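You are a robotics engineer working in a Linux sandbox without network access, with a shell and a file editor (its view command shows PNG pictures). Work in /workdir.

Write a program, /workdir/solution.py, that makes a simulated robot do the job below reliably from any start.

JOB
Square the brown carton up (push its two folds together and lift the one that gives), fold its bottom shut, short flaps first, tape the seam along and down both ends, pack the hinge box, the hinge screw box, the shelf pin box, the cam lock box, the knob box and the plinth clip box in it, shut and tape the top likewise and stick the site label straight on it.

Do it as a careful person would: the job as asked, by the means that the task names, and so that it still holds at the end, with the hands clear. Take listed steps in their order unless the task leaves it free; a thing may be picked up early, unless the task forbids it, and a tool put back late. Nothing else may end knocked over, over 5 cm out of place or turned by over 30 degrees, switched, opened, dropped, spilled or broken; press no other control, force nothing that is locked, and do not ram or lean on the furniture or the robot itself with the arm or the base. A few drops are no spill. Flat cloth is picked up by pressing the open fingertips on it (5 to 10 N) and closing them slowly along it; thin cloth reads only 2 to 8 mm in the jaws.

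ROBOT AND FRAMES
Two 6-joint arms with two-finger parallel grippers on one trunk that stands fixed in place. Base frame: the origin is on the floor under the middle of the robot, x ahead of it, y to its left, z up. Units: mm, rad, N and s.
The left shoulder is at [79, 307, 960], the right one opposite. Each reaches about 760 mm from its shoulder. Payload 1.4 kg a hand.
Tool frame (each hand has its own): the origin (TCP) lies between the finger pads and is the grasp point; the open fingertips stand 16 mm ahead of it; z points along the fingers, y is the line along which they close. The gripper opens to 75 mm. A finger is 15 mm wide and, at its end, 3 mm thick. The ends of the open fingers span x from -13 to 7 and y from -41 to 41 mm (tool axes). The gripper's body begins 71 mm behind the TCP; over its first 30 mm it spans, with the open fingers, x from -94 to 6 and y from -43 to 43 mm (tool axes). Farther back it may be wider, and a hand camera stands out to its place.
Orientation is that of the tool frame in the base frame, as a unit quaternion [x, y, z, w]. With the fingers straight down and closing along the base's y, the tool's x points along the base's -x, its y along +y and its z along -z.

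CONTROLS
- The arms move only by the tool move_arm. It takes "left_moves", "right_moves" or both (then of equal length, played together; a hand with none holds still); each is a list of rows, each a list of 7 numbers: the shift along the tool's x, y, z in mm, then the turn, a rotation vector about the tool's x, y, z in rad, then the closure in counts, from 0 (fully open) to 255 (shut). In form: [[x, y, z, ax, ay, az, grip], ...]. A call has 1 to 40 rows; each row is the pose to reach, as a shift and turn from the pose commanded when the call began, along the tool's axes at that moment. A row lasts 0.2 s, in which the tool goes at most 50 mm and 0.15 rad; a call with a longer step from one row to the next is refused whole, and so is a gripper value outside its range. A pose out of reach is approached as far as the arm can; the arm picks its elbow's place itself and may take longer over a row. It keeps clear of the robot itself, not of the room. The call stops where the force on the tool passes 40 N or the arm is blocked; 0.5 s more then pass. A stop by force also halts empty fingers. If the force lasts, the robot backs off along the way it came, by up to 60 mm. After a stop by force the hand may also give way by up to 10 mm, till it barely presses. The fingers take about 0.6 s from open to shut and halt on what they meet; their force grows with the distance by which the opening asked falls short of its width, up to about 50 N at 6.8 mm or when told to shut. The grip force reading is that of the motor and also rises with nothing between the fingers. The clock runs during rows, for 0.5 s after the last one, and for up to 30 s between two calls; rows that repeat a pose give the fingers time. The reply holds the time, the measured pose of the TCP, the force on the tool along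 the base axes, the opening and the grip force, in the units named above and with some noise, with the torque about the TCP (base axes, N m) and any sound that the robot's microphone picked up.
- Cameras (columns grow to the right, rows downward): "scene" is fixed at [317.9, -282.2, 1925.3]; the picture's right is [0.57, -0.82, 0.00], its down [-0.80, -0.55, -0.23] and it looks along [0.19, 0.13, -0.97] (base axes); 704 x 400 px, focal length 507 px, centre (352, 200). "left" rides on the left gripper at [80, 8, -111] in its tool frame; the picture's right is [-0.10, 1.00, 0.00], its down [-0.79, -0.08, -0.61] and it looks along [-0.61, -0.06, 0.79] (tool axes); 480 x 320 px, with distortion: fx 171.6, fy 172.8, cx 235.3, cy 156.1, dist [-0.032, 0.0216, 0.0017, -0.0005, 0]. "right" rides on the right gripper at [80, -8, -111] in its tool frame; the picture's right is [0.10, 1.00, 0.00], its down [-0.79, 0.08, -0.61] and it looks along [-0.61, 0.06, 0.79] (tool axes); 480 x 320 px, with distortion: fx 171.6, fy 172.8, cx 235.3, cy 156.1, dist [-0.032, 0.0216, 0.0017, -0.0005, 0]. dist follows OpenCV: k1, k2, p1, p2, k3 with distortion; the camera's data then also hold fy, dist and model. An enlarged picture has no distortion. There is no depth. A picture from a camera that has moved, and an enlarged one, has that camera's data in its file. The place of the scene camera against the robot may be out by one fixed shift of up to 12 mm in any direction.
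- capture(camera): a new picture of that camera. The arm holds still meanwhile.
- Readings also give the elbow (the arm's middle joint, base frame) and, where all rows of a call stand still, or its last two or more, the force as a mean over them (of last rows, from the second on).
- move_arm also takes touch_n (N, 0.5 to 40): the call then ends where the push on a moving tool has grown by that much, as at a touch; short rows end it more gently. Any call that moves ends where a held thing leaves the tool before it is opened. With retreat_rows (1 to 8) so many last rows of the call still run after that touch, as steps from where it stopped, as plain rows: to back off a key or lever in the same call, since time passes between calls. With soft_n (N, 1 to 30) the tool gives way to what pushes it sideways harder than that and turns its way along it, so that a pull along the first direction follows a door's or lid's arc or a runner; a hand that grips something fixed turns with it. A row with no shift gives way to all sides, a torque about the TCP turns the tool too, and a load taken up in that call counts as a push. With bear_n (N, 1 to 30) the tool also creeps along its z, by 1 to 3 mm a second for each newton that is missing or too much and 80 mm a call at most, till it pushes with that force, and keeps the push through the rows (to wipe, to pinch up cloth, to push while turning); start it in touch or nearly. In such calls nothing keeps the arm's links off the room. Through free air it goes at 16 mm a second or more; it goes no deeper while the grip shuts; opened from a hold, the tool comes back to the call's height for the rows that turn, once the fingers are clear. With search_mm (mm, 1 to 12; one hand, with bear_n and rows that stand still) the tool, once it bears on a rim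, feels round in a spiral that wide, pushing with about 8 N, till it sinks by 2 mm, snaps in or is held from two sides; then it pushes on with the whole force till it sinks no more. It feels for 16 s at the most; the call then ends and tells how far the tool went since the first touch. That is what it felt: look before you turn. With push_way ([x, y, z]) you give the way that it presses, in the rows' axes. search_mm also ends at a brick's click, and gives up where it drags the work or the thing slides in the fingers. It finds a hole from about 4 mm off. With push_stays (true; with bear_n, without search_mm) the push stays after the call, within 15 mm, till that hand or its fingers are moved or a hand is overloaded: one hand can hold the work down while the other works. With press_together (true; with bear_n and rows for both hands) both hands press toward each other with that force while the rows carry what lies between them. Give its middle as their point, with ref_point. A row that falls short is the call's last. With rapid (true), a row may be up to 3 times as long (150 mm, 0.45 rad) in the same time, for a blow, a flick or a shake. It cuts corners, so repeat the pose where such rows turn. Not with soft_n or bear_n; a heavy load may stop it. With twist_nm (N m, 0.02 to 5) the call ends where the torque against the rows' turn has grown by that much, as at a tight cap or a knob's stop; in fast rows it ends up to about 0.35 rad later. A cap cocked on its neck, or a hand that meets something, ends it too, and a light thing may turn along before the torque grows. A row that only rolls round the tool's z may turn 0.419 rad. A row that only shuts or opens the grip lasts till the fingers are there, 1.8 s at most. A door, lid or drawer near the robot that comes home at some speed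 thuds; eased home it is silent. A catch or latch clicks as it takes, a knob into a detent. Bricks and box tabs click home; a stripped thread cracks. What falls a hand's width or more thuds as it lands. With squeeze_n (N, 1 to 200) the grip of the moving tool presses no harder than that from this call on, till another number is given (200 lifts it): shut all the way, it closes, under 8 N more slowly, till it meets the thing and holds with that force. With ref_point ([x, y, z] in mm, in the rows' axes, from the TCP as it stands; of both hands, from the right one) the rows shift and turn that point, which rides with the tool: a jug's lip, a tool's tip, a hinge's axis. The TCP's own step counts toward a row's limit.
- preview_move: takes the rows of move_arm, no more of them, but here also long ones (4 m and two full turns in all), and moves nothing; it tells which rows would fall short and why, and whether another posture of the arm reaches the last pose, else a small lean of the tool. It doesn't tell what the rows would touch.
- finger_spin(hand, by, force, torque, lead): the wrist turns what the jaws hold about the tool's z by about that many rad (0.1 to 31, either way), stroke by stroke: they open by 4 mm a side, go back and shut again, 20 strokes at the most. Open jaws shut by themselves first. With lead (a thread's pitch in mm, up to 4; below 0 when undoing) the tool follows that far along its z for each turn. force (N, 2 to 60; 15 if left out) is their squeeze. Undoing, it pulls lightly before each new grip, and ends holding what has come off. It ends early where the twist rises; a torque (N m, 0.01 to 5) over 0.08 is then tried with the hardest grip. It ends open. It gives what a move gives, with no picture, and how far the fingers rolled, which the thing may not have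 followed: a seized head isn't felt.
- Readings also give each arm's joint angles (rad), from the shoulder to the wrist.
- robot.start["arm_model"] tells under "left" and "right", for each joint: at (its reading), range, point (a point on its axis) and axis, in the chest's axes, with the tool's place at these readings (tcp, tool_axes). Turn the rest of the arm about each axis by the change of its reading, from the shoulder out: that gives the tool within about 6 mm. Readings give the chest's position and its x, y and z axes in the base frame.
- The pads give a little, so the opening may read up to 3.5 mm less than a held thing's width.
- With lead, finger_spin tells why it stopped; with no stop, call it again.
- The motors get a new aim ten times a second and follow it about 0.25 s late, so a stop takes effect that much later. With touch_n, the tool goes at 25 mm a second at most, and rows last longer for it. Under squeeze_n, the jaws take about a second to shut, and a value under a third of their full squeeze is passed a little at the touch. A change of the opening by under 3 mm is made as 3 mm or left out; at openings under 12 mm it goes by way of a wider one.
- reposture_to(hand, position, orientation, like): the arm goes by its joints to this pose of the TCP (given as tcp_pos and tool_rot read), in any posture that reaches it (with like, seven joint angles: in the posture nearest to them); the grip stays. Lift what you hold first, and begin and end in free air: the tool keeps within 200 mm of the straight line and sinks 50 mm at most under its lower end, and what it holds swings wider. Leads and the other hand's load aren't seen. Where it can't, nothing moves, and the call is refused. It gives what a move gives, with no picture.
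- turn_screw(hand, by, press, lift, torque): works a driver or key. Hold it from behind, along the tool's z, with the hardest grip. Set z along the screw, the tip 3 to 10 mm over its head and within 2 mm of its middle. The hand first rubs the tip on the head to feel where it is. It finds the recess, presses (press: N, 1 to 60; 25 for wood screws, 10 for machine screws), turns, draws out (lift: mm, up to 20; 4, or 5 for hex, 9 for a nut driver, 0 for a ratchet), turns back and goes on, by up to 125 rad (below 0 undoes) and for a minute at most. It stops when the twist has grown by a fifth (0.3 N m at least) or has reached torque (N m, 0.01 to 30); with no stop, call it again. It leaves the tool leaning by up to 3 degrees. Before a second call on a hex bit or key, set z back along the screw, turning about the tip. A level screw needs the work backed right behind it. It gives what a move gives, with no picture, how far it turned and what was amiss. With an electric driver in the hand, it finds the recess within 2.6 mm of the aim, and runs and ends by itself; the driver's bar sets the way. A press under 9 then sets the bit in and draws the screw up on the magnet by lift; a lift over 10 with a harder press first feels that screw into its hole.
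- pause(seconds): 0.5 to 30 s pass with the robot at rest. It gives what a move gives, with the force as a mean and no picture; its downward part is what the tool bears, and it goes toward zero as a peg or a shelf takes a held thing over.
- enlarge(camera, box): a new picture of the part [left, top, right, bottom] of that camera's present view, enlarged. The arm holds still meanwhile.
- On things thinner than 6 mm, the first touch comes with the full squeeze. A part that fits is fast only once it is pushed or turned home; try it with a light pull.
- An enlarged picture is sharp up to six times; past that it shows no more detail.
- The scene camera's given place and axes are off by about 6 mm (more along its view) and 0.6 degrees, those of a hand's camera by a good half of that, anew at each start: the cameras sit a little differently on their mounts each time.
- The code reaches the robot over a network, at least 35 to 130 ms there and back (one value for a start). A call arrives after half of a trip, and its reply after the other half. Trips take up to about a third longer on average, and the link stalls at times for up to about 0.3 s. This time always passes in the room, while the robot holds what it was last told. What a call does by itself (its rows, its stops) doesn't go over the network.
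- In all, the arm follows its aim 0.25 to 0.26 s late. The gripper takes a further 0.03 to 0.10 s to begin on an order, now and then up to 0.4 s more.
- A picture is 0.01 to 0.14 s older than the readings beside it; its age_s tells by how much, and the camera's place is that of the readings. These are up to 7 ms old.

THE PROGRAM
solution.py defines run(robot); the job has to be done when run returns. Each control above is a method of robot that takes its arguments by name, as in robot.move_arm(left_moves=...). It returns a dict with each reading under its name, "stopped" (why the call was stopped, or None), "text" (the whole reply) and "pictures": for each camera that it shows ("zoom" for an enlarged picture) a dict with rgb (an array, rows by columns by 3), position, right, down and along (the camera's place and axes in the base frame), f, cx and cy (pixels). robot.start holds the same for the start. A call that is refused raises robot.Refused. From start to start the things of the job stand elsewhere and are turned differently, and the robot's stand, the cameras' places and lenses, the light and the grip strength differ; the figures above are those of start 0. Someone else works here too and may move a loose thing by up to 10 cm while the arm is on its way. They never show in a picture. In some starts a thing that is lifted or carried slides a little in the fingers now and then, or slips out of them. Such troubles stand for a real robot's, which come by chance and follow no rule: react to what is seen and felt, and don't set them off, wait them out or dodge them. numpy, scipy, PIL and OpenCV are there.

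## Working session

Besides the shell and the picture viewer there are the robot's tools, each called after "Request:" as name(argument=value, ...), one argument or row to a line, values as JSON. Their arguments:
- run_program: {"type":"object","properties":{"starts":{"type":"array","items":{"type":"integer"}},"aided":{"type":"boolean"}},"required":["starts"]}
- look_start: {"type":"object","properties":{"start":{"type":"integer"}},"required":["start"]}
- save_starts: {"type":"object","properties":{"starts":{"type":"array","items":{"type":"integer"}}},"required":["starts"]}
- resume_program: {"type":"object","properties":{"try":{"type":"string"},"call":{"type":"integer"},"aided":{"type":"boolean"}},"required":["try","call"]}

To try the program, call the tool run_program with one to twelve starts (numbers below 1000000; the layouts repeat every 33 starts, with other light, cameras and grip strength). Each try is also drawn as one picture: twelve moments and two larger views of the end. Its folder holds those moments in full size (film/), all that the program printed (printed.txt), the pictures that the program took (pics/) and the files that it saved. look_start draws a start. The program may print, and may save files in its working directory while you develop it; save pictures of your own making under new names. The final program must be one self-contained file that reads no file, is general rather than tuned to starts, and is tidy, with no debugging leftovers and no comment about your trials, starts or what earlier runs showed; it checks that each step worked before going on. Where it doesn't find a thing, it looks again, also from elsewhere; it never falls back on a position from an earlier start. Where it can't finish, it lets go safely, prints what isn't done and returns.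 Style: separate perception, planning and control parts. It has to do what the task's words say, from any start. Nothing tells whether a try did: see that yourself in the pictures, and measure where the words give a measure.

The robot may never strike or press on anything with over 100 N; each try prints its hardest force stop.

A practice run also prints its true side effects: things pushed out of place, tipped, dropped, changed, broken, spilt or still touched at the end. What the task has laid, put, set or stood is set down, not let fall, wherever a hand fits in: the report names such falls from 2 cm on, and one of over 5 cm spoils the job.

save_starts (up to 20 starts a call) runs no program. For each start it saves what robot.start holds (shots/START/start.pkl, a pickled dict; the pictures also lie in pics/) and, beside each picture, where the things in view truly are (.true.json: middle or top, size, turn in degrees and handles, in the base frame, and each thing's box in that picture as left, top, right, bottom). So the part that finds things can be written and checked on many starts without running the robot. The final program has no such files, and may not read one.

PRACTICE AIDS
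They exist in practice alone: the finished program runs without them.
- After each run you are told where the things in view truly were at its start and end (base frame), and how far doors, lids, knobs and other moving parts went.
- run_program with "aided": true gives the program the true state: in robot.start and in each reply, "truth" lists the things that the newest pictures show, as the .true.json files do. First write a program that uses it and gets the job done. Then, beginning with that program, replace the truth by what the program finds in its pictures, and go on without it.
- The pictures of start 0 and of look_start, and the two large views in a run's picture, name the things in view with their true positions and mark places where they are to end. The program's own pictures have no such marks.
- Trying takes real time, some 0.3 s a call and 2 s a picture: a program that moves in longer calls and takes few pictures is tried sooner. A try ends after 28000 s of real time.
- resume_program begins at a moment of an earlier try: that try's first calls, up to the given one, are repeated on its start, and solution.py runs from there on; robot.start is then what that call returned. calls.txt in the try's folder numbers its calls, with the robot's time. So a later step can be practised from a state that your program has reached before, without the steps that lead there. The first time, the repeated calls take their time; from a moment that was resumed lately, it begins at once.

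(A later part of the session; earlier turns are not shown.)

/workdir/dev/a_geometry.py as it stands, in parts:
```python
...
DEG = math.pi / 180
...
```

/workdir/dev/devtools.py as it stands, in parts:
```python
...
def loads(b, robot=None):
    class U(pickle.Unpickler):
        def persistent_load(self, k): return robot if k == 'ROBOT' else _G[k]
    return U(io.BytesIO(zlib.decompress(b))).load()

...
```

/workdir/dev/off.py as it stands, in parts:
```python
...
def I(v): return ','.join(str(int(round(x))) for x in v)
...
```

```bash
cd /workdir/dev_old/exp; for f in e9 e3 e8 lib1 f1 lib2; do echo "#### $f"; cat $f.py; done
```

```text
#### e9
def run(robot):
    rig,X=begin(robot); C=X['C']
    def H(s,y,z,f=0,up=0):
        sg=1 if s=='right' else -1
        P=tipat(C@(-20,y,z+z0[s]),C.R@turn(EX,sg*lean[s]*DEG)@hand((0,0,0),0,90,0).R)
        return pushing(s,P,C.R@vec(0,f*sg,up),C@(-20,y,z))
    tip=lambda s: C.inv()@(rig.at[s]@TIP)-EZ*z0[s]
    def ang():
        rig.capture('scene'); T=rig.robot.truth
        n=[n for n in rig.robot.fresh if n.endswith('wall')][0]
        return T[n]['now'] if 'back' not in n else round(180-T[n]['now'],1)
    for ll,gl,rl,hr in ((20,0,14,4),(20,0,14,6),(20,0,6,8),(45,0,14,8),(20,0,14,10),(20,0,14,11.5)):
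        lean=dict(left=ll,right=rl); z0=dict(left=0,right=0)
        rig.move(left=(H('left',150,40),int(255-gl*3.4)),right=H('right',-305,40),speed=100)
        rig.move(left=[H('left',146,15),H('left',146,4),H('left',118,3),H('left',128,3),H('left',128,-2)],right=[H('right',-305,15),H('right',-305,15),H('right',-305,-3)],speed=40,settle=2)
        z0={s:tip(s)[2] for s in SIDES}; log(ll,rig.gap['left'],rl,hr,'z0',*z0.values())
        rig.move(left=H('left',128,0,0,-8),right=H('right',-303,hr),speed=40,settle=2); e=tip('right')[2]-hr
        rig.move(right=H('right',-255,hr-e),speed=30,settle=2); yl,yr,zr=tip('left')[1],tip('right')[1],tip('right')[2]; log('  met',tip('left'),tip('right'),e)
        rig.move(left=H('left',yl,0,7,-8),right=H('right',yr,zr,9,0),speed=60)
        out=[]
        for f in (9,12,15,19):
            h=22
            rig.move(left=H('left',yl,0,f-2,-8),right=H('right',yr,zr+h,f,0.5-f*h/410),speed=60,settle=5)
            a=ang(); out.append(f'{f}N:{a} ({I(tip("left")[1:])} {I(tip("right")[1:])})')
            if a>4 or tip('right')[1]>yr+25: break
        log('  ',*out)
        rig.move(left=[H('left',yl,0,3,-6),H('left',yl,0,0,-4)],right=[H('right',yr,zr+3,3),H('right',yr-25,15)],speed=200,settle=3)
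#### e3
def run(robot):
    rig,X=begin(robot); C=X['C']
    mid=C@(0,-60,80)
    def L(y,z,f=0,up=0,lean=20): return pushing('left',tipat(C@(0,y,z),C.R@turn(EX,-lean*DEG)@hand((0,0,0),0,80,0).R),C.R@vec(0,-f,up),C@(0,y,z))
    def R(y,z,f=0,up=0,lean=4): return pushing('right',tipat(C@(0,y,z),C.R@turn(EX,lean*DEG)@hand((0,0,0),0,88,0).R),C.R@vec(0,f,up),C@(0,y,z))
    tip=lambda s: C.inv()@(rig.at[s]@TIP)
    def tips(tag): log(tag,'tips',I(tip('left')),I(tip('right')),'F',I(rig.force['left']),I(rig.force['right']))
    zl,zr,yl,yr=1.7,-0.3,135,-280
    seq=((12,0),(12,16),(25,16),(25,16),(25,16),(24,30))
    rig.move(left=[L(yl,zl,f-2,-8) for f,h in seq],right=[R(yr,zr+1+h,f,0.5-f*h/410) for f,h in seq],speed=60); tips('pop')
    hy=yr+174
    def arc(a,f=None):
        y,z=hy-170*math.cos(a*DEG),4+170*math.sin(a*DEG)
        d=vec(hy+240-y,4-z); lever=170*240*math.sin(a*DEG)/np.linalg.norm(d)
        f=min(20,450/lever) if f is None else f; d=unit(d)*f
        return R(y-5,z-10,d[0],d[1]-(1.0 if f else 0),np.interp(a,[12,70,120],[4,0,-5]))
    rig.move(left=L(yl,zl,5,-8,45),right=arc(20),speed=100,settle=2); tips('20'); zoom(rig,mid,200); carton_truth(rig)
    last=20
    for a in (50,90,120):
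        rig.move(right=chk('right',[arc(x) for x in np.linspace(last,a,abs(a-last)//5+1)]),speed=80,settle=3); last=a
        tips(f'arc {a}'); zoom(rig,mid,200); carton_truth(rig)
    rig.move(right=[arc(x,0) for x in np.linspace(120,75,10)]+[R(-200,230)],speed=80); zoom(rig,mid,200); carton_truth(rig)
    rig.move(left=L(yl+50,150,0,0,40)); zoom(rig,mid,200); carton_truth(rig)
    checkpoint(rig,'sq',C=C)
    rig.robot.pause(seconds=20); zoom(rig,mid,200); carton_truth(rig)
#### e8
import itertools
def turn_over(rig,B,K0,K1,a,b,look,f=9):
    """K0,K1: flat frames at the walls' centre before/after; a: height before, b: height after"""
    def Kp(t,up=10):
        P=K0.toward(K1,t); P.p[2]=740+a*math.cos(t*math.pi/2)+b*math.sin(t*math.pi/2)+up
        return Pose(P.p,P.R@turn(EY,t*math.pi/2))
    path=[Kp(0,0)]+[Kp(t) for t in (.25,.5,.75)]+[Kp(1,0)]
    size=(272,230,178) if a<100 else (178,230,272)
    def pose(s,par,K,off=0):
        sg=1 if s=='left' else -1; W=K.stepped((0,(124+off)*sg,0))
        if s=='right': return wallgrip(W,sg,par[0],par[1],-1)
        return tipat(W.p,wallgrip(W,sg,par[0],par[1],1).R@turn(EZ,par[2]*DEG))
    par={}
    for s,opts in (('right',itertools.product(range(-10,50,5),(35,40,45))),('left',itertools.product(range(0,70,10),(30,45),range(-180,180,30)))):
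        par[s],e=choose(s,list(opts),lambda o:[pose(s,o,k) for k in path],hand_balls(0 if s=='left' else 70)[8:],[B+[Block(k,size)] for k in path]); log('plan',s,e,par[s])
    def G(s,K,off=0,f=0):
        sg=1 if s=='left' else -1
        return pushing(s,pose(s,par[s],K,off),-sg*f*K.R[:,1],K@(0,124*sg,0))
    def both(L,**k): return rig.move(**{s:[G(s,*x) for x in L] for s in SIDES},**k)
    BB=B+[Block(path[0],vec(*size)+(0,40,0))]
    rig.travel('left',G('left',path[0],40),BB,SHUT); rig.travel('right',G('right',path[0],40),BB,17)
    both([(path[0],14),(path[0],-4),(path[0],0,f)],speed=40,settle=2); look('sq')
    both([(Kp(t),0,f) for t in np.linspace(0,.5,6)],speed=100,spin=.5,settle=2); look('half')
    both([(Kp(t),0,f) for t in np.linspace(.5,1,6)],speed=100,spin=.5,settle=2); look('up')
    both([(Kp(1,-4),0,f)],speed=40,settle=2)
    both([(Kp(1,-4),0,0),(Kp(1,-4),40)],speed=80); look('free')
    BB=B+[Block(path[-1],vec(*size)+(0,40,0))]
    rig.travel('left',hand((330,200,1000),0,70),BB); rig.travel('right',hand((330,-560,1000),-45,70),BB); look('away')
def run(robot):
    rig,X=begin(robot); C=Pose.flat(410,-119,740,-1*DEG)
    B=world7()+[Block(Pose((440,-525,769)),(330,125,58))]
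    def look(tag): st(rig,tag); zoom(rig,(410,-200,860),220); carton_truth(rig)
    def L(C,y,z,lean=45): return tipat(C@(0,y,z),C.R@turn(EX,-lean*DEG)@hand((0,0,0),0,80,0).R)
    def arc(C,a,lean=20,r=155,gap=0):
        y,z=-120-r*math.cos(a*DEG)-5*math.sin(a*DEG),4+r*math.sin(a*DEG)-5*math.cos(a*DEG)
        return (tipat(C@(0,y,z),C.R@turn(EX,lean*DEG)@hand((0,0,0),0,85,0).R).stepped((0,gap/2,0)),int(255-gap*3.4))
    rig.move(left=[L(C,140,30),L(C,128,10)],right=[arc(C,50)[0].moved((0,0,90)),arc(C,50)],speed=100)
    rig.move(right=[arc(C,a) for a in range(50,91,10)],speed=80)
    C=C.stepped((0,-50,0))
    rig.move(left=L(C,128,10),right=arc(C,90),speed=60)
    rig.move(right=[arc(C,90,gap=g) for g in (25,50,75)]+[arc(C,100,12,150,75),arc(C,108,10,149,75)],speed=50); look('fork')
    rig.move(left=[L(C,190,60),L(C,300,170)])
    rig.move(right=[arc(C,a,10,np.interp(a,(108,143),(149,140)),75) for a in (115,125,135,143)],speed=80,settle=8); look('over')
    rig.move(right=[arc(C,a,10,r,75) for a,r in ((135,145),(120,152),(100,160),(85,165),(85,200))],speed=80); look('back')
    C,a=tube(rig)
    checkpoint(rig,'sq2',C=C)
    turn_over(rig,B,C.stepped((0,-85*math.cos(a),0)),Pose.flat(390,-219,0,-18*DEG),89,136,look)
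    checkpoint(rig,'stand')
#### lib1
import itertools
def stand_up(rig,B,C,G0,L,look,skew=0.0):
    """C: frame on the table under the lying walls' centre; G0: place of the standing carton"""
    D=174; s='right'
    P0=C.stepped((L-51,skew,0))
    def tool(P,g,b,sg,up=0): 
        return P@Pose((0,0,0),turn(EY,g*DEG))@Pose((-L-85,0,D),turn(EY,(b-g)*DEG))@hand((22,0,up),0,0,90*sg)
    def poses(o):
        b0,b1,sg=o; P1=G0.stepped((-87,0,0))
        P=[tool(P0,0,b0,sg,22).moved(C.R@vec(-40,0,-10)),tool(P0,0,b0,sg,22)]+[tool(P0,b0*t,b0,sg,u) for t,u in ((.33,24),(.66,18),(1,10))]+[tool(P0,b0,b0,sg)]
        for t in (.1,.25,.5,.75,1):
            P.append(tool(P0.toward(P1,t).moved((0,0,16)),b0+(b1-b0)*t,b0+(b1-b0)*t,sg))
        P+=[tool(P1,g,b1,sg) for g in (b1,(b1+90)/2,90)]
        P.append(P[-1].moved((-10,0,55)))
        return P
    opts=list(itertools.product(range(25,46,5),range(65,91,5),(1,-1)))
    cost=lambda o:o[0]*.03+(90-o[1])*.012
    o,e=choose(s,opts,poses,hand_balls(45),B,None,cost); log('plan',s,o,e)
    P=poses(o); g=lambda mm:int(255-3.4*mm)
    BB=B+[Block(C.stepped((0,0,89)),(272,250,178))]
    rig.travel(s,P[0],BB,g(70))
    M=lambda p,**k: rig.move(**{s:p},**k)
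    M(P[1],speed=100); look('in')
    M([(P[2],g(56)),(P[3],g(42)),(P[4],g(26))],speed=100); look('hook')
    M((P[5],SHUT),speed=20,settle=4,squeeze_n=25); look('pinch')
    M(P[6:11],speed=120,settle=3); look('hang')
    M(P[11],speed=80); look('down')
    M([g(24),P[12],P[13]],speed=60); look('90')
    M([g(40),P[14]],speed=80); look('free')
#### f1
def run(robot):
    rig,X=begin(robot); C=X['C']
    B=world7()+[Block(Pose((440,-525,769)),(330,125,58))]
    def look(tag): st(rig,tag); zoom(rig,(410,-200,860),220); carton_truth(rig)
    stand_up(rig,B,C,Pose.flat(400,-210,740,0),187,look,-15)
    rig.travel('right',hand((330,-480,1050),-30,70),B+[Block(Pose((400,-210,876)),(190,260,272))]); look('away')
    checkpoint(rig,'stand')
#### lib2
def g(mm): return int(np.clip(255-3.4*mm,0,255))
def flap_point(K,o,half,a,r=60,off=5,shift=0):
    a*=DEG; return K@(o*(half-r*math.sin(a)+off*math.cos(a))+EZ*(r*math.cos(a)+off*math.sin(a))+shift)
def short_flaps(rig,B,K,look):
    BB=B+[Block(K.stepped((0,0,-47)),(190,270,272))]; sg=-1
    def R(a,lean,gap,r=56,off=2,dz=0):
        return tipat(flap_point(K,sg*EY,122,a,r,off,vec(-5,0,dz)),K.R@turn(EX,sg*lean*DEG)@hand((0,0,0),0,75).R).stepped((0,-sg*max(gap,4)/2,0)),g(gap)
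    def S(y,z,gap,f=0,fy=0):
        p=tipat(K@(-15,sg*(122-y),z),K.R@hand((0,0,0),0,np.interp(z,(20,70),(85,75))).R); return pushing('right',p.stepped((0,sg*gap/2,0)),K.R@vec(0,fy,-f),p@TIP),g(gap)
    def L(y,z,pitch,fy=0,fz=0):
        p=tipat(K@(0,122-y,z),K.R@hand((0,0,0),-85,pitch).R); return pushing('left',p,K.R@vec(0,-fy,-fz),p@TIP)
    rig.travel('right',R(0,0,50,100,25)[0],BB,g(50)); rig.move(right=R(0,0,50,56,25),speed=100)
    rig.move(right=R(0,0,0),settle=4,squeeze_n=25)
    rig.move(right=[R(a,a,0,dz=-min(6,a/2)) for a in (10,20,30,40,52)],speed=60,spin=.4)
    rig.travel('left',L(-30,-15,25),BB,SHUT); rig.move(left=L(-6,-15,25),speed=60)
    rig.move(right=[R(54,52,gp,dz=-6) for gp in (12,25,40,50)]+[R(65,30,50,dz=-8),R(80,10,50,dz=-10),R(100,0,50,dz=-12)],speed=60); look('100')
    rig.move(right=[R(75,0,50),R(40,0,50,80),S(38,78,70),S(38,20,70,2),S(40,-26,70,7),S(44,-26,52,7)],speed=80); look('straddle')
    rig.move(left=[L(-15,0,25),L(-15,65,25)])
    rig.move(left=[L(-4,65,25),L(12,63,25,3.5,1),L(35,57,25,4,2),L(55,42,30,3,3)],right=[S(44,-26,52,7,f) for f in (0,3.5,4,3)],speed=60); look('left50')
    rig.move(left=[L(66,20,42,1.5,4),L(62,0,58,0,4),L(52,-28,60,-2,4)],right=[S(44,-26,52,7,f) for f in (1.5,0,-2)],speed=60); look('left120')
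    rig.move(left=[L(38,-42,62,-3,4),L(24,-50,64,-4,3),L(14,-52,66,-5,2)],right=[S(y,-28,gp,f,fy) for y,gp,f,fy in ((32,38,7,-3),(22,26,6,-4),(14,18,4,-5))],speed=30,settle=3); look('deep')
    rig.move(left=[L(35,-40,62),L(60,0,58),L(50,50,50),L(-30,80,45)],right=[S(25,-26,40),S(38,-20,70),S(38,20,70),S(38,98,70)],speed=100); look('back')
def top_truth(rig,end='bottom'):
    rig.capture('scene'); T=rig.robot.truth
    if DRY: return Pose.flat(396,-200,927,0)
    t=T[f'brown carton front {end} flap']; a=vec(*t['axis']); a*=np.sign(a[1]); w=T['brown carton left wall']['now']*DEG
    K=Pose.flat(*t['pivot'],math.atan2(-a[0],a[1])); sg=1 if end=='bottom' else -1
    K=K.stepped((87*sg,-87*sg*math.cos(w),0)); log('   K',K.p,K.yaw/DEG,f'brown carton front {end} flap' in rig.robot.fresh)
    return K
def crease_long(rig,B,K,o,look,tilt=12):
    BB=B+[Block(K.stepped((0,0,-51)),(190,250,272))]
    def P(a,f=0,out=0):
        p=K@Pose((87*o,0,0),turn(EY,-o*a*DEG))@hand((0,97+out,68),-90,tilt); return pushing('left',p,-EZ*f)
    log('plan',[joint_room('left',P(a,f,out))/DEG for a,f,out in ((0,0,60),(0,10,0),(78,10,0),(36,0,60))])
    rig.travel('left',P(0,0,60),BB,g(40)); rig.move(left=P(0),speed=100)
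    rig.move(left=SHUT,settle=4,squeeze_n=35); look('pinch')
    rig.move(left=[P(0,8)]+[P(a,10) for a in range(10,81,10)],speed=80,settle=2); look('80')
    rig.move(left=[P(a,f) for a,f in ((70,8),(60,5),(50,2),(40,0))],speed=80)
    rig.move(left=[g(30),g(30),P(38,0,60)],speed=100); look('out')
def pressing(K,z,f=0,x=0,y=70,h=-75,pitch=15,gap=45):
    p=(K@hand((0,0,0),h,pitch)).moved(K.R@vec(x,y,z+2)).stepped((-7,0,-16)); return pushing('left',p,-EZ*f,p@(7,0,-10 if pitch<8 else 16)),g(gap)
def press_long(rig,B,K,look):
    BB=B+[Block(K.stepped((0,0,-56)),(190,250,262))]
    H=lambda z,f=0: pressing(K,z,f,12,55,-65,3,75)
    rig.travel('left',H(95)[0],BB,OPEN)
    rig.move(left=[H(70),H(55,6),H(35,10),pressing(K,20,11,5,60,-72,6,60),pressing(K,0,13),pressing(K,0,19)],speed=80,settle=1); look('pressed')
```

```bash
cd /workdir/dev_old/exp; for f in f5 lib3 g1 g2 g3 g4 lib4 h1; do echo "#### $f"; cat $f.py; done; ls ..; grep -n "def " ../[a-z]_*.py ../devtools.py | grep -v "^../a_geo\|^../j_space" | head -80
```

```text
#### f5
def run(robot):
    rig,X=begin(robot); K=X['K']
    B=world7()+[Block(Pose((440,-525,769)),(330,125,58))]
    def look(tag,z=True):
        st(rig,tag,['left']); zoom(rig,(400,-170,900),190); carton_truth(rig)
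    rig.move(right=hand((330,-480,1000),-30,80))
    crease_long(rig,B,K,1,look); K=top_truth(rig)
    crease_long(rig,B,K,-1,look); K=top_truth(rig)
    checkpoint(rig,'long',K=K)
    press_long(rig,B,K,look)
    checkpoint(rig,'pressed',K=top_truth(rig))
#### lib3
def gun_at(K,held,y,z,th,fy=0,fz=0,x=0):
    h=math.cos(th*DEG)*EY+math.sin(th*DEG)*EZ
    G=(K@Pose.aimed((x,y,z),-EX,-h)).stepped((-137,56,0)); tool=G@held.inv(); roller=G@(137,-56,0); W=EZ*4.5
    return pushing('right',tool,W+K.R@vec(0,fy,fz),roller,np.cross(G@(10,0,0)-roller,W))
def gun_log(rig,K,held):
    G=K.inv()@rig.at['right']@held; r=G@(137,-56,0)
    s='right'; q=arm_joints(s,rig.at[s]); dq=arm_joints(s,rig.aim[s])-q; pts,ax,_=arm_chain(s,q); w=vec(1,1,1,4,4,4)
    tau=dq*JOINT_STIFFNESS-np.cross(ax,K@G@(10,0,0)-pts)@(EZ*4.5)
    f=K.R.T@np.linalg.lstsq(np.cross(ax,K@r-pts)*w[:,None],tau*w,rcond=None)[0]
    t=rig.robot.truth.get('red tape gun')
    log('    roller',I(r),'th',round(math.atan2(-G.R[2,0],-G.R[1,0])/DEG),'push',f, 'true-read',I(K.inv()@t['centre']-G.p) if t and 'red tape gun' in rig.robot.fresh else '')
GUN=np.array([(31+26*math.cos(a),5.5+26*math.sin(a),0,33) for a in np.arange(6)*60*DEG]+[(137,-56,z,14) for z in (-16,0,16)]+[(100,-35,-12,20)]+[(u,-16,0,17) for u in range(-45,-170,-30)])
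#### g1
def run(robot):
    rig,X=begin(robot); K=X['K']
    B=world7()+[Block(K.stepped((0,0,-56)),(190,250,262))]
    def look(tag,p,r=200):
        st(rig,tag,['right']); zoom(rig,p,r); log('   ',[n for n in rig.robot.fresh if 'carton' not in n])
    rig.travel('left',hand((380,150,1000),-30,45),B)
    G=Pose.flat(453,-515,769,1*DEG)
    H=G@hand((-50,-16,0),0,90)
    H=G@hand((-62,-16,0),0,75)
    rig.travel('right',H.moved((0,0,80)),B,g(55)); rig.move(right=H,speed=120,settle=1); rig.capture('right')
    rig.move(right=SHUT,settle=4,squeeze_n=200); look('shut',G.p)
    rig.move(right=H.moved((0,0,50)),speed=60,settle=4); look('lift',G.p); log(rig.force['right'],rig.moment['right']*1000); rig.capture('right')
    G2=Pose.flat(390,-520,769,60*DEG); H2=G2@G.inv()@H
    rig.move(right=[H2.moved((0,0,50)),H2.moved((0,0,2))],speed=80,settle=2); st(rig,'laid',['right'])
    rig.move(right=[g(55)]*3+[H2.moved((0,0,100))]); look('free',G2.p)
    H=G2@hand((-45,-16,0),180,100)
    rig.travel('right',H.moved((0,0,80)),B); rig.move(right=H,speed=120,settle=1); rig.capture('right')
    rig.move(right=SHUT,settle=4); look('shut',G2.p); rig.capture('right')
    held=H.inv()@G2
    rig.move(right=H.moved((0,0,70)),speed=60,settle=4); look('lift',G2.p); log(rig.force['right'],rig.moment['right']*1000); rig.capture('right')
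    P=hand((450,-470,1080),0,10)
    rig.move(right=[H.moved((0,0,170)),P],settle=4); look('hang',P.p-EZ*80); log(rig.force['right'],rig.moment['right']*1000); rig.capture('right')
    checkpoint(rig,'hang',held=held,K=K)
#### g2
def run(robot):
    rig,X=begin(robot); K=X['K']; held=X['held']
    B=world7()
    def look(tag,p=(400,-230,920),r=170):
        st(rig,tag); zoom(rig,p,r); carton_truth(rig); gun_log(rig,K,held)
    press_long(rig,B,K,look); K=top_truth(rig); log(rig.robot.truth.get('red tape gun'))
    checkpoint(rig,'pressed',held=held,K=K)
    A=lambda *a,**k: gun_at(K,held,*a,**k)
    rig.move(right=[A(-190,20,82),A(-165,-48,82)],speed=100,settle=1); look('before')
    rig.move(right=[A(-136,-48,82),A(-136,-48,82,3)],speed=40,settle=1); look('touch')
    rig.move(right=[A(-136,0,82,3)],speed=40,settle=1); look('up')
    rig.move(right=[A(-132,10,80,2,-1),A(-124,14,78,2,-3),A(-60,14,70,2,-5)],speed=40,settle=1); look('top')
    rig.move(right=[A(0,14,65,2,-5)],speed=40,settle=1); look('mid'); zoom(rig,K@(0,-70,0),80)
    checkpoint(rig,'mid',held=held,K=K)
#### g3
def run(robot):
    rig,X=begin(robot); K=X['K']; held=X['held']
    def look(tag,p=(420,-240,930),r=75):
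        log(tag); zoom(rig,p,r); gun_log(rig,K,held)
    A=lambda *a,**k: gun_at(K,held,*a,**k,x=-8); th=70
    rig.move(right=[A(-85,30,th)],speed=100); rig.move(right=[A(-85,9,th)],speed=20)
    for f in (1.5,2.5,3.5,4.5,5.5,6.5):
        rig.move(right=[A(-85,9,th,0,-f)],speed=15,settle=1); gun_log(rig,K,held)
    for y,f in ((-65,4),(-45,3),(-25,2),(-5,1)):
        rig.move(right=[A(y-20,9,th,1,-f),A(y,9,th,1,-f)],speed=25,settle=1); gun_log(rig,K,held)
    look('rolled')
    rig.move(right=[A(5,40,th)],speed=40,settle=1); look('lifted')
    rig.move(right=[A(30,25,th),A(35,9,th),A(35,9,th,0,-8)],speed=40,settle=1); look('again')
    rig.move(right=[A(35,9,th),A(35,20,th)],speed=40,settle=1); look('hover')
    rig.move(left=[pressing(K,0,5),pressing(K,30,0),pressing(K,40,0,y=200)],speed=100,settle=1); look('released',(400,-180,930),140); carton_truth(rig)
    for z in (30,45,60,80,110):
        rig.move(right=[A(35,z,th)],speed=40,settle=1); gun_log(rig,K,held)
    for t in (80,90,100,110):
        rig.move(right=[A(35,110,t)],speed=60,settle=1); gun_log(rig,K,held)
    rig.move(right=[A(-260,110,90)],speed=150); look('end',(400,-180,930),140); carton_truth(rig)
#### g4
def run(robot):
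    rig,X=begin(robot); K=X['K']; held=X['held']; rig.load['right']=placed(held,GUN)
    def look(tag,p=(410,-180,930),r=130):
        log(tag,'left',rig.force['left'],force_of(rig,'left')); zoom(rig,p,r); gun_log(rig,K,held); carton_truth(rig)
    A=lambda *a,**k: gun_at(K,held,*a,**k,x=-8)
    def F(z,f,x=64):
        c=vec(7,-37.5,16); p=(K@hand((x,75,z+2),-105,15,-60)).stepped(-c); return pushing('left',p,-EZ*f,p@c),OPEN
    for th in (45,55,65,75): log('plan',th,joint_room('left',F(0,0)[0])/DEG,[round(clearance(arm_balls('left',arm_joints('left',F(0,0)[0]),hand_balls(0)),[],arm_balls('right',arm_joints('right',A(y,z,th,0,-4.5)),rig.shape('right')))) for y,z in ((25,12),(80,12),(150,12),(140,-50))])
    rig.move(right=[A(-190,20,82),A(-140,-48,82)],speed=100)
    rig.move(right=[A(-121,-48,82),A(-121,-48,82,5.3)],speed=50,settle=1); look('touch')
    rig.move(right=[A(-121,-8,82,5.3,2)],speed=40,settle=1); look('up')
    rig.move(right=[A(-121,-4,82,0),A(-125,22,80),A(-97,22,76),A(-97,11,76),A(-97,11,76,0,-7)],speed=60,settle=1); look('corner')
    rig.move(right=[A(-60,11,72,2,-7),A(15,11,70,2,-7)],speed=70,settle=1); look('mid')
    rig.move(left=[pressing(K,0,5),pressing(K,25,0),pressing(K,50,0,60,90,-85,15,75),F(60,0,75),F(10,0,75),F(0,0),F(0,18)],speed=120,settle=1); look('moved')
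    checkpoint(rig,'moved',held=held,K=K)
    rig.move(right=[A(118,10,68,2,-6)],speed=60,settle=1); look('edge')
    rig.move(right=[A(118,10,68),A(125,20,68),A(160,15,68),A(160,-12,68),A(142,-12,68),A(142,-12,68,-5.3)],speed=60,settle=1); look('wall')
    for z in (-25,-38,-50):
        rig.move(right=[A(142,z,68,-5.3,-2)],speed=40,settle=1); look('down')
    rig.move(right=[A(142,-50,68),A(180,-40,68),A(190,90,75)],speed=80); rig.move(right=A(-260,110,90),left=[F(0,0),F(30,0),pressing(K,60,0,y=260)]); look('end'); zoom(rig,K@(0,120,-10),45); zoom(rig,K@(0,-120,-10),45)
    rig.move(left=K@hand((0,230,20),-90,0)); rig.capture('left')
#### lib4
def slide(rig,B,K,K1,look,f=8):
    """open fingertips on the closed top"""
    BB=B+[Block(K.stepped((0,0,-90)),(182,252,186))]
    def poses(o): return [k@hand((0,0,0),0,o[0],o[1]).stepped(-TIP).moved((0,0,z)) for k in (K,K1) for z in (2,40)]
    o,e=choose('right',list(itertools.product((90,80,70),(0,))),poses,hand_balls(75),B,None,lambda o:(90-o[0])*.02); log('plan slide',o,e)
    P=poses(o); F=lambda p: pushing('right',p,-EZ*f,p@TIP)
    rig.travel('right',P[1],BB,OPEN)
    rig.move(right=[P[0],F(P[0])]+[F(P[0].toward(P[2],t)) for t in (.3,.6,1)],speed=80,spin=.4,settle=1); look('slid')
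    rig.move(right=[P[2],P[3]],speed=100)
def lay_down(rig,B,K,foot,look,f=6,u=22,v=30):
    """K: closed face centre; foot: frame of the far foot edge when it is set down"""
    def hold(side,F,x,z,o,off=0,f=0,up=0):
        sg=1 if side=='left' else -1; da,p,r=o
        R=F.R@hand((0,0,0),-sg*(90-da),p,r).R
        c=vec(7*np.sign(-sg*(F.R.T@R)[1,0]),-37.5*np.sign(R[2,1]),16); at=F@(x,(124+off)*sg,z)
        return pushing(side,Pose(at-R@c,R),F.R@vec(0,-sg*f,up),at)
    F0=K.stepped((87,0,-187))
    def piv(t): t*=DEG; a,b=-(174-u),187-v; return a*math.cos(t)+b*math.sin(t),-a*math.sin(t)+b*math.cos(t)
    path=[(F0,*piv(0)),(F0,*piv(15)),(F0,piv(25)[0],225),(foot,piv(52)[0],235),(foot,*piv(56)),(foot,*piv(70)),(foot,*piv(80)),(foot,*piv(90))]
    O={}
    for side in SIDES:
        O[side],e=choose(side,list(itertools.product((0,10,20,30),(30,40,50),(90,-90))),lambda o:[hold(side,*p,o) for p in path],hand_balls(75),B,None,lambda o:o[0]*.01); log('plan',side,O[side],e)
    def both(L,**k): return rig.move(**{s:[hold(s,*p,O[s],*a) for p,*a in L] for s in SIDES},**k)
    BB=B+[Block(K.stepped((0,0,-92)),(182,252,190))]
    for s in ('right','left'): rig.travel(s,hold(s,*path[0],O[s],35),BB,OPEN)
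    both([(path[0],12),(path[0],-2),(path[0],0,f)],speed=40,settle=2); look('sq')
    both([(p,0,f,.6) for p in path[1:3]],speed=100,settle=2); look('up')
    both([(p,0,f,.6) for p in path[3:4]],speed=100,settle=2); look('hang')
    both([(p,0,f,0) for p in path[4:6]],speed=80,settle=2); look('70')
    both([(p,0,f,0) for p in path[6:]]+[(path[-1],0,f,-1)],speed=80,settle=2); look('90')
    both([(path[-1],0,0),(path[-1],40)],speed=80); look('free')
#### h1
def run(robot):
    rig,X=begin(robot); held=X['held']; rig.robot.n=161
    if DRY: rig.at['right']=gun_at(X['K'],held,-260,110,90); rig.at['left']=X['K']@hand((0,230,20),-90,0)
    at=dict(rig.at)
    for s in SIDES: rig.jump(s,at[s])
    rig.load['right']=placed(held,GUN)
    K=Pose.flat(403,-171,927,12*DEG)
    B=world7(); BB=B+[Block(K.stepped((0,0,-90)),(190,250,190))]
    def look(tag): st(rig,tag); zoom(rig,(410,-200,860),230); carton_truth(rig)
    rig.travel('left',hand((380,150,1000),-30,45),BB)
    G2=Pose.flat(410,-580,769,60*DEG); H=G2@held.inv()
    rig.travel('right',H.moved((0,0,70)),BB); rig.move(right=H.moved((0,0,2)),speed=60,settle=2)
    rig.move(right=[g(55)]*3+[H.moved((0,0,100))]); rig.load['right']=np.zeros((0,4))
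    B+=[Block(G2.stepped((-10,0,0)),(330,125,58))]
    K1=Pose.flat(430,-230,927,-6*DEG)
    slide(rig,B,K,K1,look)
    rig.move(right=hand((330,-480,1050),0,70)); K=K1 if DRY else top_truth(rig)
    checkpoint(rig,'taped',K=K)
    foot=K.stepped((-70,0,-187))
    lay_down(rig,B,K,foot,look)
    checkpoint(rig,'lying',foot=foot)
a_geometry.py
build.py
d_vision.py
devtools.py
dry.py
e_things.py
exp
j_space.py
kin0.py
m_rig.py
off.py
s1.py
s10.py
s2.py
s3.py
s4.py
s5.py
s6.py
s7.py
s8.py
s9.py
show.sh
t.py
../d_vision.py:10:    def __init__(self, picture):
../d_vision.py:20:    def project(self, points):
../d_vision.py:24:    def mm_per_pixel(self, points):
../d_vision.py:27:    def rays(self, pixels):
../d_vision.py:31:    def at_height(self, pixels, z):
../d_vision.py:35:    def box_round(self, points):
../d_vision.py:43:    def hide(self, balls):
../d_vision.py:50:    def tone(self):
../d_vision.py:55:    def likeness(self, *colours):
../d_vision.py:76:def ramp(values, none, full):
../d_vision.py:80:def ring(radius, count=12):
../d_vision.py:85:def cuboid(low, high):
../d_vision.py:89:def fill_hull(image, pixels, value=1.0):
../d_vision.py:94:def sample(image, pixels, outside=0.0):
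../d_vision.py:100:def plane_grid(frame, half, step):
../d_vision.py:106:def search_shape(view, evidence, solids, centre, half, yaws, step=3.0, rim=9.0):
../d_vision.py:130:def reach_of(solids):
../d_vision.py:134:def outline_marks(view, evidence, solids, reach, spacing):
../d_vision.py:173:def fit_shape(sights, solids_of, values, leeway, reaches=(10, 5, 3), spacing=8.0):
../d_vision.py:183:        def misses(trial):
../e_things.py:12:def table_colour(view, height):
../e_things.py:20:def box_evidence(view, name):
../e_things.py:26:def find_box(views, name, centre, half):
../m_rig.py:16:    def __init__(self, robot):
../m_rig.py:24:    def note(self, reply):
../m_rig.py:35:    def lag(self, side):
../m_rig.py:39:    def move(self, speed=200.0, spin=0.7, settle=0, left=None, right=None, **options):
../m_rig.py:56:    def _waypoints(self, side, path):
../m_rig.py:64:    def _rows(self, paths, speed, spin):
../m_rig.py:80:    def _rows_in_one_call(self, side, rows):
../m_rig.py:86:    def _play(self, rows, options):
../m_rig.py:104:    def shape(self, side):
../m_rig.py:108:    def balls(self, side):
../m_rig.py:111:    def travel(self, side, goal, blocks, grip=None, speed=240.0):
../m_rig.py:123:    def jump(self, side, pose):
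../m_rig.py:130:    def capture(self, camera):
../m_rig.py:133:    def enlarge(self, camera, box):
../devtools.py:7:def log(*a):
../devtools.py:12:    def __init__(self, robot, n0=0):
../devtools.py:15:    def __getattr__(self, name):
../devtools.py:17:        def call(**k):
../devtools.py:29:def st(rig, tag, sides=SIDES):
../devtools.py:32:def I(v): return ','.join(str(int(round(x))) for x in v)
../devtools.py:34:def zoom(rig, centre, radius, camera='scene'):
../devtools.py:43:def carton_truth(rig):
../devtools.py:51:def checkpoint(rig, name, **extra):
../devtools.py:58:def begin(robot):
../devtools.py:68:def hand(p, heading=0.0, pitch=90.0, roll=0.0):
../devtools.py:73:def chk(side, poses, tag=''):
../devtools.py:83:def tipat(p, R):
../devtools.py:87:def wallgrip(W, sg, phi, alpha, cam):
../devtools.py:92:def world7():
../devtools.py:99:def rate(side, poses, gap, blocks, skip=0):
../devtools.py:106:def attitude(side, tips, blocks, want, gap=0, others=None, skip=8, tag=''):
../devtools.py:112:def tube(rig):
../devtools.py:122:def force_of(rig, s, point=None):
```

View /workdir/start0/pics/000_scene.png

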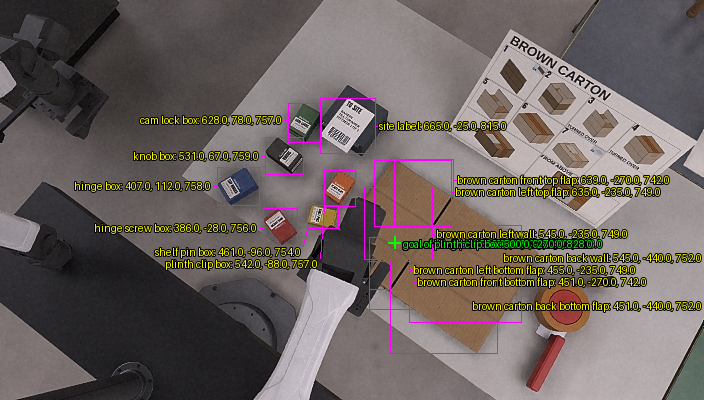

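```bash
cd /workdir/dev_old; sed -n 66,130p devtools.py; grep -n -A12 "def pushing" a_geometry.py; cat s8.py s6.py; cd ../dev; python3 -c "
from off import *
W=loads(open('layouts.pkl','rb').read())
for s,w in W.items():
    print(s,'edge',round(w.edge),*[f'{t.name[:4]} {I(t.place.p[:2])}/{t.place.yaw/DEG:.0f}' for t in (w.carton,w.gun,w.card,w.label)],'|',*[f'{I(b.place.p[:2])}' for b in w.boxes if b.place])
"
```

```text
    return rig, {}

def hand(p, heading=0.0, pitch=90.0, roll=0.0):
    """degrees"""
    R = turn(EZ, heading * DEG) @ turn(EY, pitch * DEG) @ np.array([[0, 0, 1], [0, 1, 0], [-1, 0, 0]]) @ turn(EZ, roll * DEG)
    return Pose(p, R)

def chk(side, poses, tag=''):
    poses = poses if isinstance(poses, list) else [poses]
    for i, P in enumerate(poses):
        if isinstance(P, tuple): P = P[0]
        if isinstance(P, Pose) and joint_room(side, P) < 0.0:
            q = arm_joints(side, P)
            log('   ?? out of reach', tag, side, i, P.p, None if q is None else q / DEG)
    return poses

TIP = vec(-2, 0, 16)
def tipat(p, R):
    R = R.R if isinstance(R, Pose) else R
    return Pose(np.asarray(p, float) - R @ TIP, R)

def wallgrip(W, sg, phi, alpha, cam):
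    d = vec(math.cos(phi * DEG), 0, -math.sin(phi * DEG)); m = sg * EY
    return W @ Pose.aimed((0, 0, 0), -m * math.cos(alpha * DEG) + d * math.sin(alpha * DEG), cam * m).stepped((7 * cam, 0, -16))

DRY = False; STRICT = True
def world7():
    B = [Block(Pose((550, -100, 690)), (700, 1200, 100)), Block(Pose((0, 0, 850)), (330, 800, 100)),
         Block(Pose.flat(604, 118, 777, -21 * DEG), (120, 118, 76)), Block(Pose((760, -140, 800)), (260, 420, 120))]
    B += [Block(Pose.flat(x, y, 758, a * DEG), (50, 76, 38)) for x, y, a in ((405, 319, -64), (342, 158, 165), (289, 64, 177), (524, 317, -144), (295, 280, 122), (437, 108, -72))]
    B += [Block(Pose((60, y, 930)), (110, 110, 120)) for y in (300, -300)]
    return B

def rate(side, poses, gap, blocks, skip=0):
    room = min(joint_room(side, P) for P in poses)
    if room < -0.3: return room / DEG, -99
    H = hand_balls(gap)[skip:]
    return room / DEG, min(clearance(arm_balls(side, arm_joints(side, P), H), blocks[k] if isinstance(blocks[0], list) else blocks) for k, P in enumerate(poses))

ATTITUDES = [hand((0, 0, 0), h, p, r).R for p in range(0, 91, 15) for h in (range(-150, 151, 15) if p < 90 else (0,)) for r in range(-180, 180, 30)]
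def attitude(side, tips, blocks, want, gap=0, others=None, skip=8, tag=''):
    want = unit(want)
    R, e = choose(side, ATTITUDES, lambda R: [tipat(p, R) for p in tips], hand_balls(gap)[skip:], blocks, others, lambda R: 0.6 * math.acos(min(1, R[:, 2] @ want)))
    log('plan', tag, side, f'ease {e:.2f} z', I(R[:, 2] * 100), 'x', I(R[:, 0] * 100))
    return R

def tube(rig):
    """lying tube from the truth: base frame on the table and wall angle"""
    rig.capture('scene'); T = rig.robot.truth
    if DRY: return Pose.flat(410, -169, 740, 0), 88 * DEG
    t = T['brown carton left wall']; a = t['axis']; C = Pose.flat(*t['pivot'][:2], 740, math.atan2(-a[1], -a[0]))
    ang = t['now'] * DEG
    log('    tube', 'brown carton left wall' in rig.robot.fresh, t['now'], t['pivot'], t['centre'], a)
    c = Pose(t['centre'][:2] + [740], C.R).stepped((0, 85 * math.cos(ang) - 122, 0))
    return c, ang

def force_of(rig, s, point=None):
    point = rig.at[s] @ TIP if point is None else point
    q = arm_joints(s, rig.at[s]); dq = arm_joints(s, rig.aim[s]) - q; pts, ax, _ = arm_chain(s, q)
    J = np.cross(ax, point - pts); w = vec(1, 1, 1, 4, 4, 4)
    return np.linalg.lstsq(J * w[:, None], dq * JOINT_STIFFNESS * w, rcond=None)[0]
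158:def pushing(side, tool, force, point=None, torque=(0, 0, 0)):
159-    """The aim that makes the soft arm stand at this pose while it exerts a force at a point."""
160-    q = arm_joints(side, tool)
161-    if q is None:
162-        return tool
163-    points, axes, _ = arm_chain(side, q)
164-    point = tool.p if point is None else point
165-    torques = np.sum(axes * (np.cross(point - points, force) + torque), axis=1)
166-    return arm_chain(side, q + torques / JOINT_STIFFNESS)[2]
exec(open('off.py').read())
import itertools
B=[Block(Pose((550,-100,690)),(700,1400,100)),Block(Pose((0,0,850)),(330,800,100))]+[Block(Pose((60,y,930)),(110,110,120)) for y in (300,-300)]
H=hand_balls(75)
def options(side):
    sg=1 if side=='left' else -1; out=[]
    for da,p,r in itertools.product(range(-20,71,10),range(20,61,10),(45,60,75,90,105,120,-45,-60,-75,-90,-105,-120)):
        R=hand((0,0,0),-sg*(90-da),p,r).R; n=R.T@(-sg*EY); f=-np.sign(R[2,1]); c=vec(7*np.sign(n[0]),37.5*f,16)
        if -f*n[1]<.1 or n[2]<.35 or not -28*DEG<math.atan2(n[0],n[2])<55*DEG: continue
        b=placed(Pose(-R@c,R),H); own=np.r_[np.sign(H[:20,1])==f,np.zeros(len(H)-20,bool)]&(H[:,2]>-10)
        cl=np.maximum(sg*b[:,1],b[:,2]-37)-b[:,3]
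        if cl[~own].min()>7: out.append((da,p,r))
    return out
OPT={s:options(s) for s in SIDES}; print({s:len(o) for s,o in OPT.items()})
def hold(side,K,x,z,o):
    sg=1 if side=='left' else -1; da,p,r=o
    R=K.R@hand((0,0,0),-sg*(90-da),p,r).R
    f=-np.sign(R[2,1]); c=vec(0,37.5*f,16)
    return Pose(K@(x,124*sg,z)-R@c,R)
for c in ((400,-200),(400,-270),(460,-230),(460,-280)):
    for yaw in (28,20,10):
        K=Pose.flat(*c,740,yaw*DEG); K1=Pose.flat(*c,740,-8*DEG); out=[]
        for side in SIDES:
            o,e=choose(side,OPT[side],lambda o:[hold(side,k,x,z,o) for k,x,z in ((K,-65,155),(K,0,235),(K1,-50,235),(K1,75,150))],H,B,None,lambda o:abs(o[0])*.005)
            out.append(f'{side} {o} {e:.1f}')
        print(c,yaw,*out)
exec(open('off.py').read())
import itertools
GUN=np.array([(31+26*math.cos(a),5.5+26*math.sin(a),0,33) for a in np.arange(6)*60*DEG]+[(137,-56,z,14) for z in (-16,0,16)]+[(100,-35,-12,20)]+[(u,-16,0,17) for u in range(-45,-170,-30)])
def tool(K,held,y,z,th):
    h=math.cos(th*DEG)*EY+math.sin(th*DEG)*EZ
    return (K@Pose.aimed((0,y,z),-EX,-h)).stepped((-137,56,0))@held.inv()
B=[Block(Pose((550,-100,690)),(700,1200,100)),Block(Pose((0,0,850)),(330,800,100))]+[Block(Pose((60,y,930)),(110,110,120)) for y in (300,-300)]+[Block(Pose((-35,0,1200)),(70,70,800))]
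for gp in (110,):
  held=hand((-45,-16,0),180,gp).inv(); shape=np.vstack([hand_balls(22),placed(held,GUN)])
  for c in ((400,-200),(400,-260),(480,-230),(480,-290)):
    for top in (927,842):
      out=[]
      for yaw in (10,17,24,31,38):
        K=Pose.flat(*c,top,yaw*DEG)
        P=[tool(K,held,*a) for a in ((-165,-50,82),(-136,20,82),(0,14,70),(60,14,55),(136,14,42),(140,-55,40),(136,-55,58))]
        room=min(joint_room('right',p) for p in P)/DEG
        if room<-20: out.append(f'{yaw}: X'); continue
        RB=[arm_balls('right',arm_joints('right',p),shape) for p in P]; own=min(clearance(b,B) for b in RB)
        o,e=choose('left',list(itertools.product((-105,-95,-115,-125),(15,5,30),(-60,-45))),lambda o:[(K@hand((64,75,2),*o)).stepped((-7,37.5,-16))],hand_balls(75),B,np.vstack(RB[2:]),lambda o:0)
        out.append(f'{yaw}: r{room:.0f} c{own:.0f} L{e:.1f}{o}'.replace(', ',','))
      print(gp,c,top,' | '.join(out))
0 edge 351 cart 545,-355/0 tape 567,-662/2 inst 814,-430/0 site 665,-25/0 | 531,67 407,112 628,78 542,-88 386,-28 461,-96
1 edge 200 cart 381,-180/-3 tape 434,-490/-24 inst 670,-178/8 site 574,140/20 | 438,189 336,270 299,385 453,321 264,112 404,91
2 edge 351 cart 502,-322/14 tape 596,-574/24 inst 784,-424/4 site 668,19/-8 | 525,242 548,54 676,164 547,-47 421,53 445,-51
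3 edge 350 cart 524,-350/4 tape 620,-622/-8 inst 820,-364/-4 site 726,-72/28 | 546,57 443,200 556,168 525,-75 398,26 428,-93
4 edge 301 cart 477,-303/-0 tape 501,-590/12 inst 685,-231/-2 site 616,72/-13 | 354,206 575,232 464,226 454,121 467,20 348,40
5 edge 251 cart 495,-264/3 tape 536,-568/-16 inst 730,-388/0 site 556,46/-14 | 423,130 349,276 551,258 450,45 313,66 443,217
6 edge 249 cart 444,-298/-10 tape 459,-584/20 inst 676,-304/0 site 610,3/35 | 643,168 340,280 480,8 318,106 466,149 394,94
7 edge 252 cart 411,-205/-0 tape 457,-511/1 inst 680,-265/3 site 580,127/-21 | 295,280 405,319 524,317 437,108 342,158 289,64
8 edge 303 cart 488,-220/21 tape 548,-508/-16 inst 754,-214/8 site 648,104/8 | 540,157 373,278 499,262 502,60 375,152 346,41
9 edge 230 cart 443,-313/1 tape 448,-601/5 inst 634,-472/0 site 541,4/-2 | 385,34 271,116 344,218 427,-55 285,-12 494,142
10 edge 300 cart 495,-355/-0 tape 518,-652/8 inst 766,-430/0 site 615,-25/0 | 492,-9 407,81 517,96 492,-88 382,-9 344,-81
11 edge 252 cart 487,-207/13 tape 527,-522/19 inst 742,-274/4 site 562,189/1 | 518,332 343,317 467,202 416,58 368,219 297,101
12 edge 349 cart 544,-259/26 tape 578,-556/-8 inst 784,-382/4 site 727,-18/32 | 531,6 573,121 467,262 650,257 445,152 409,41
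13 edge 200 cart 395,-305/-0 tape 422,-616/0 inst 664,-376/0 site 515,25/-0 | 291,173 438,201 386,72 392,-38 255,36 282,-38
14 edge 351 cart 528,-313/-10 tape 566,-646/32 inst 808,-316/0 site 691,-26/-15 | 546,-20 550,87 732,103 458,199 407,-43 427,45
15 edge 250 cart 445,-205/-0 tape 470,-514/0 inst 712,-280/0 site 565,125/0 | 442,141 309,264 345,163 455,44 440,311 317,40
16 edge 301 cart 534,-343/19 tape 566,-658/24 inst 766,-472/8 site 672,-73/-5 | 460,-74 368,70 520,141 342,-32 667,41 409,185
17 edge 202 cart 456,-343/-8 tape 422,-664/0 inst 664,-430/0 site 515,-25/0 | 392,-9 295,4 392,70 408,165 313,170 395,-95
18 edge 200 cart 331,-268/-7 tape 450,-585/14 inst 601,-241/17 site 550,93/5 | 421,137 475,243 323,178 428,-1 308,283 281,28
19 edge 300 cart 500,-283/20 tape 572,-538/16 inst 766,-400/4 site 662,26/23 | 551,89 372,243 506,233 519,-8 403,86 334,-41
```

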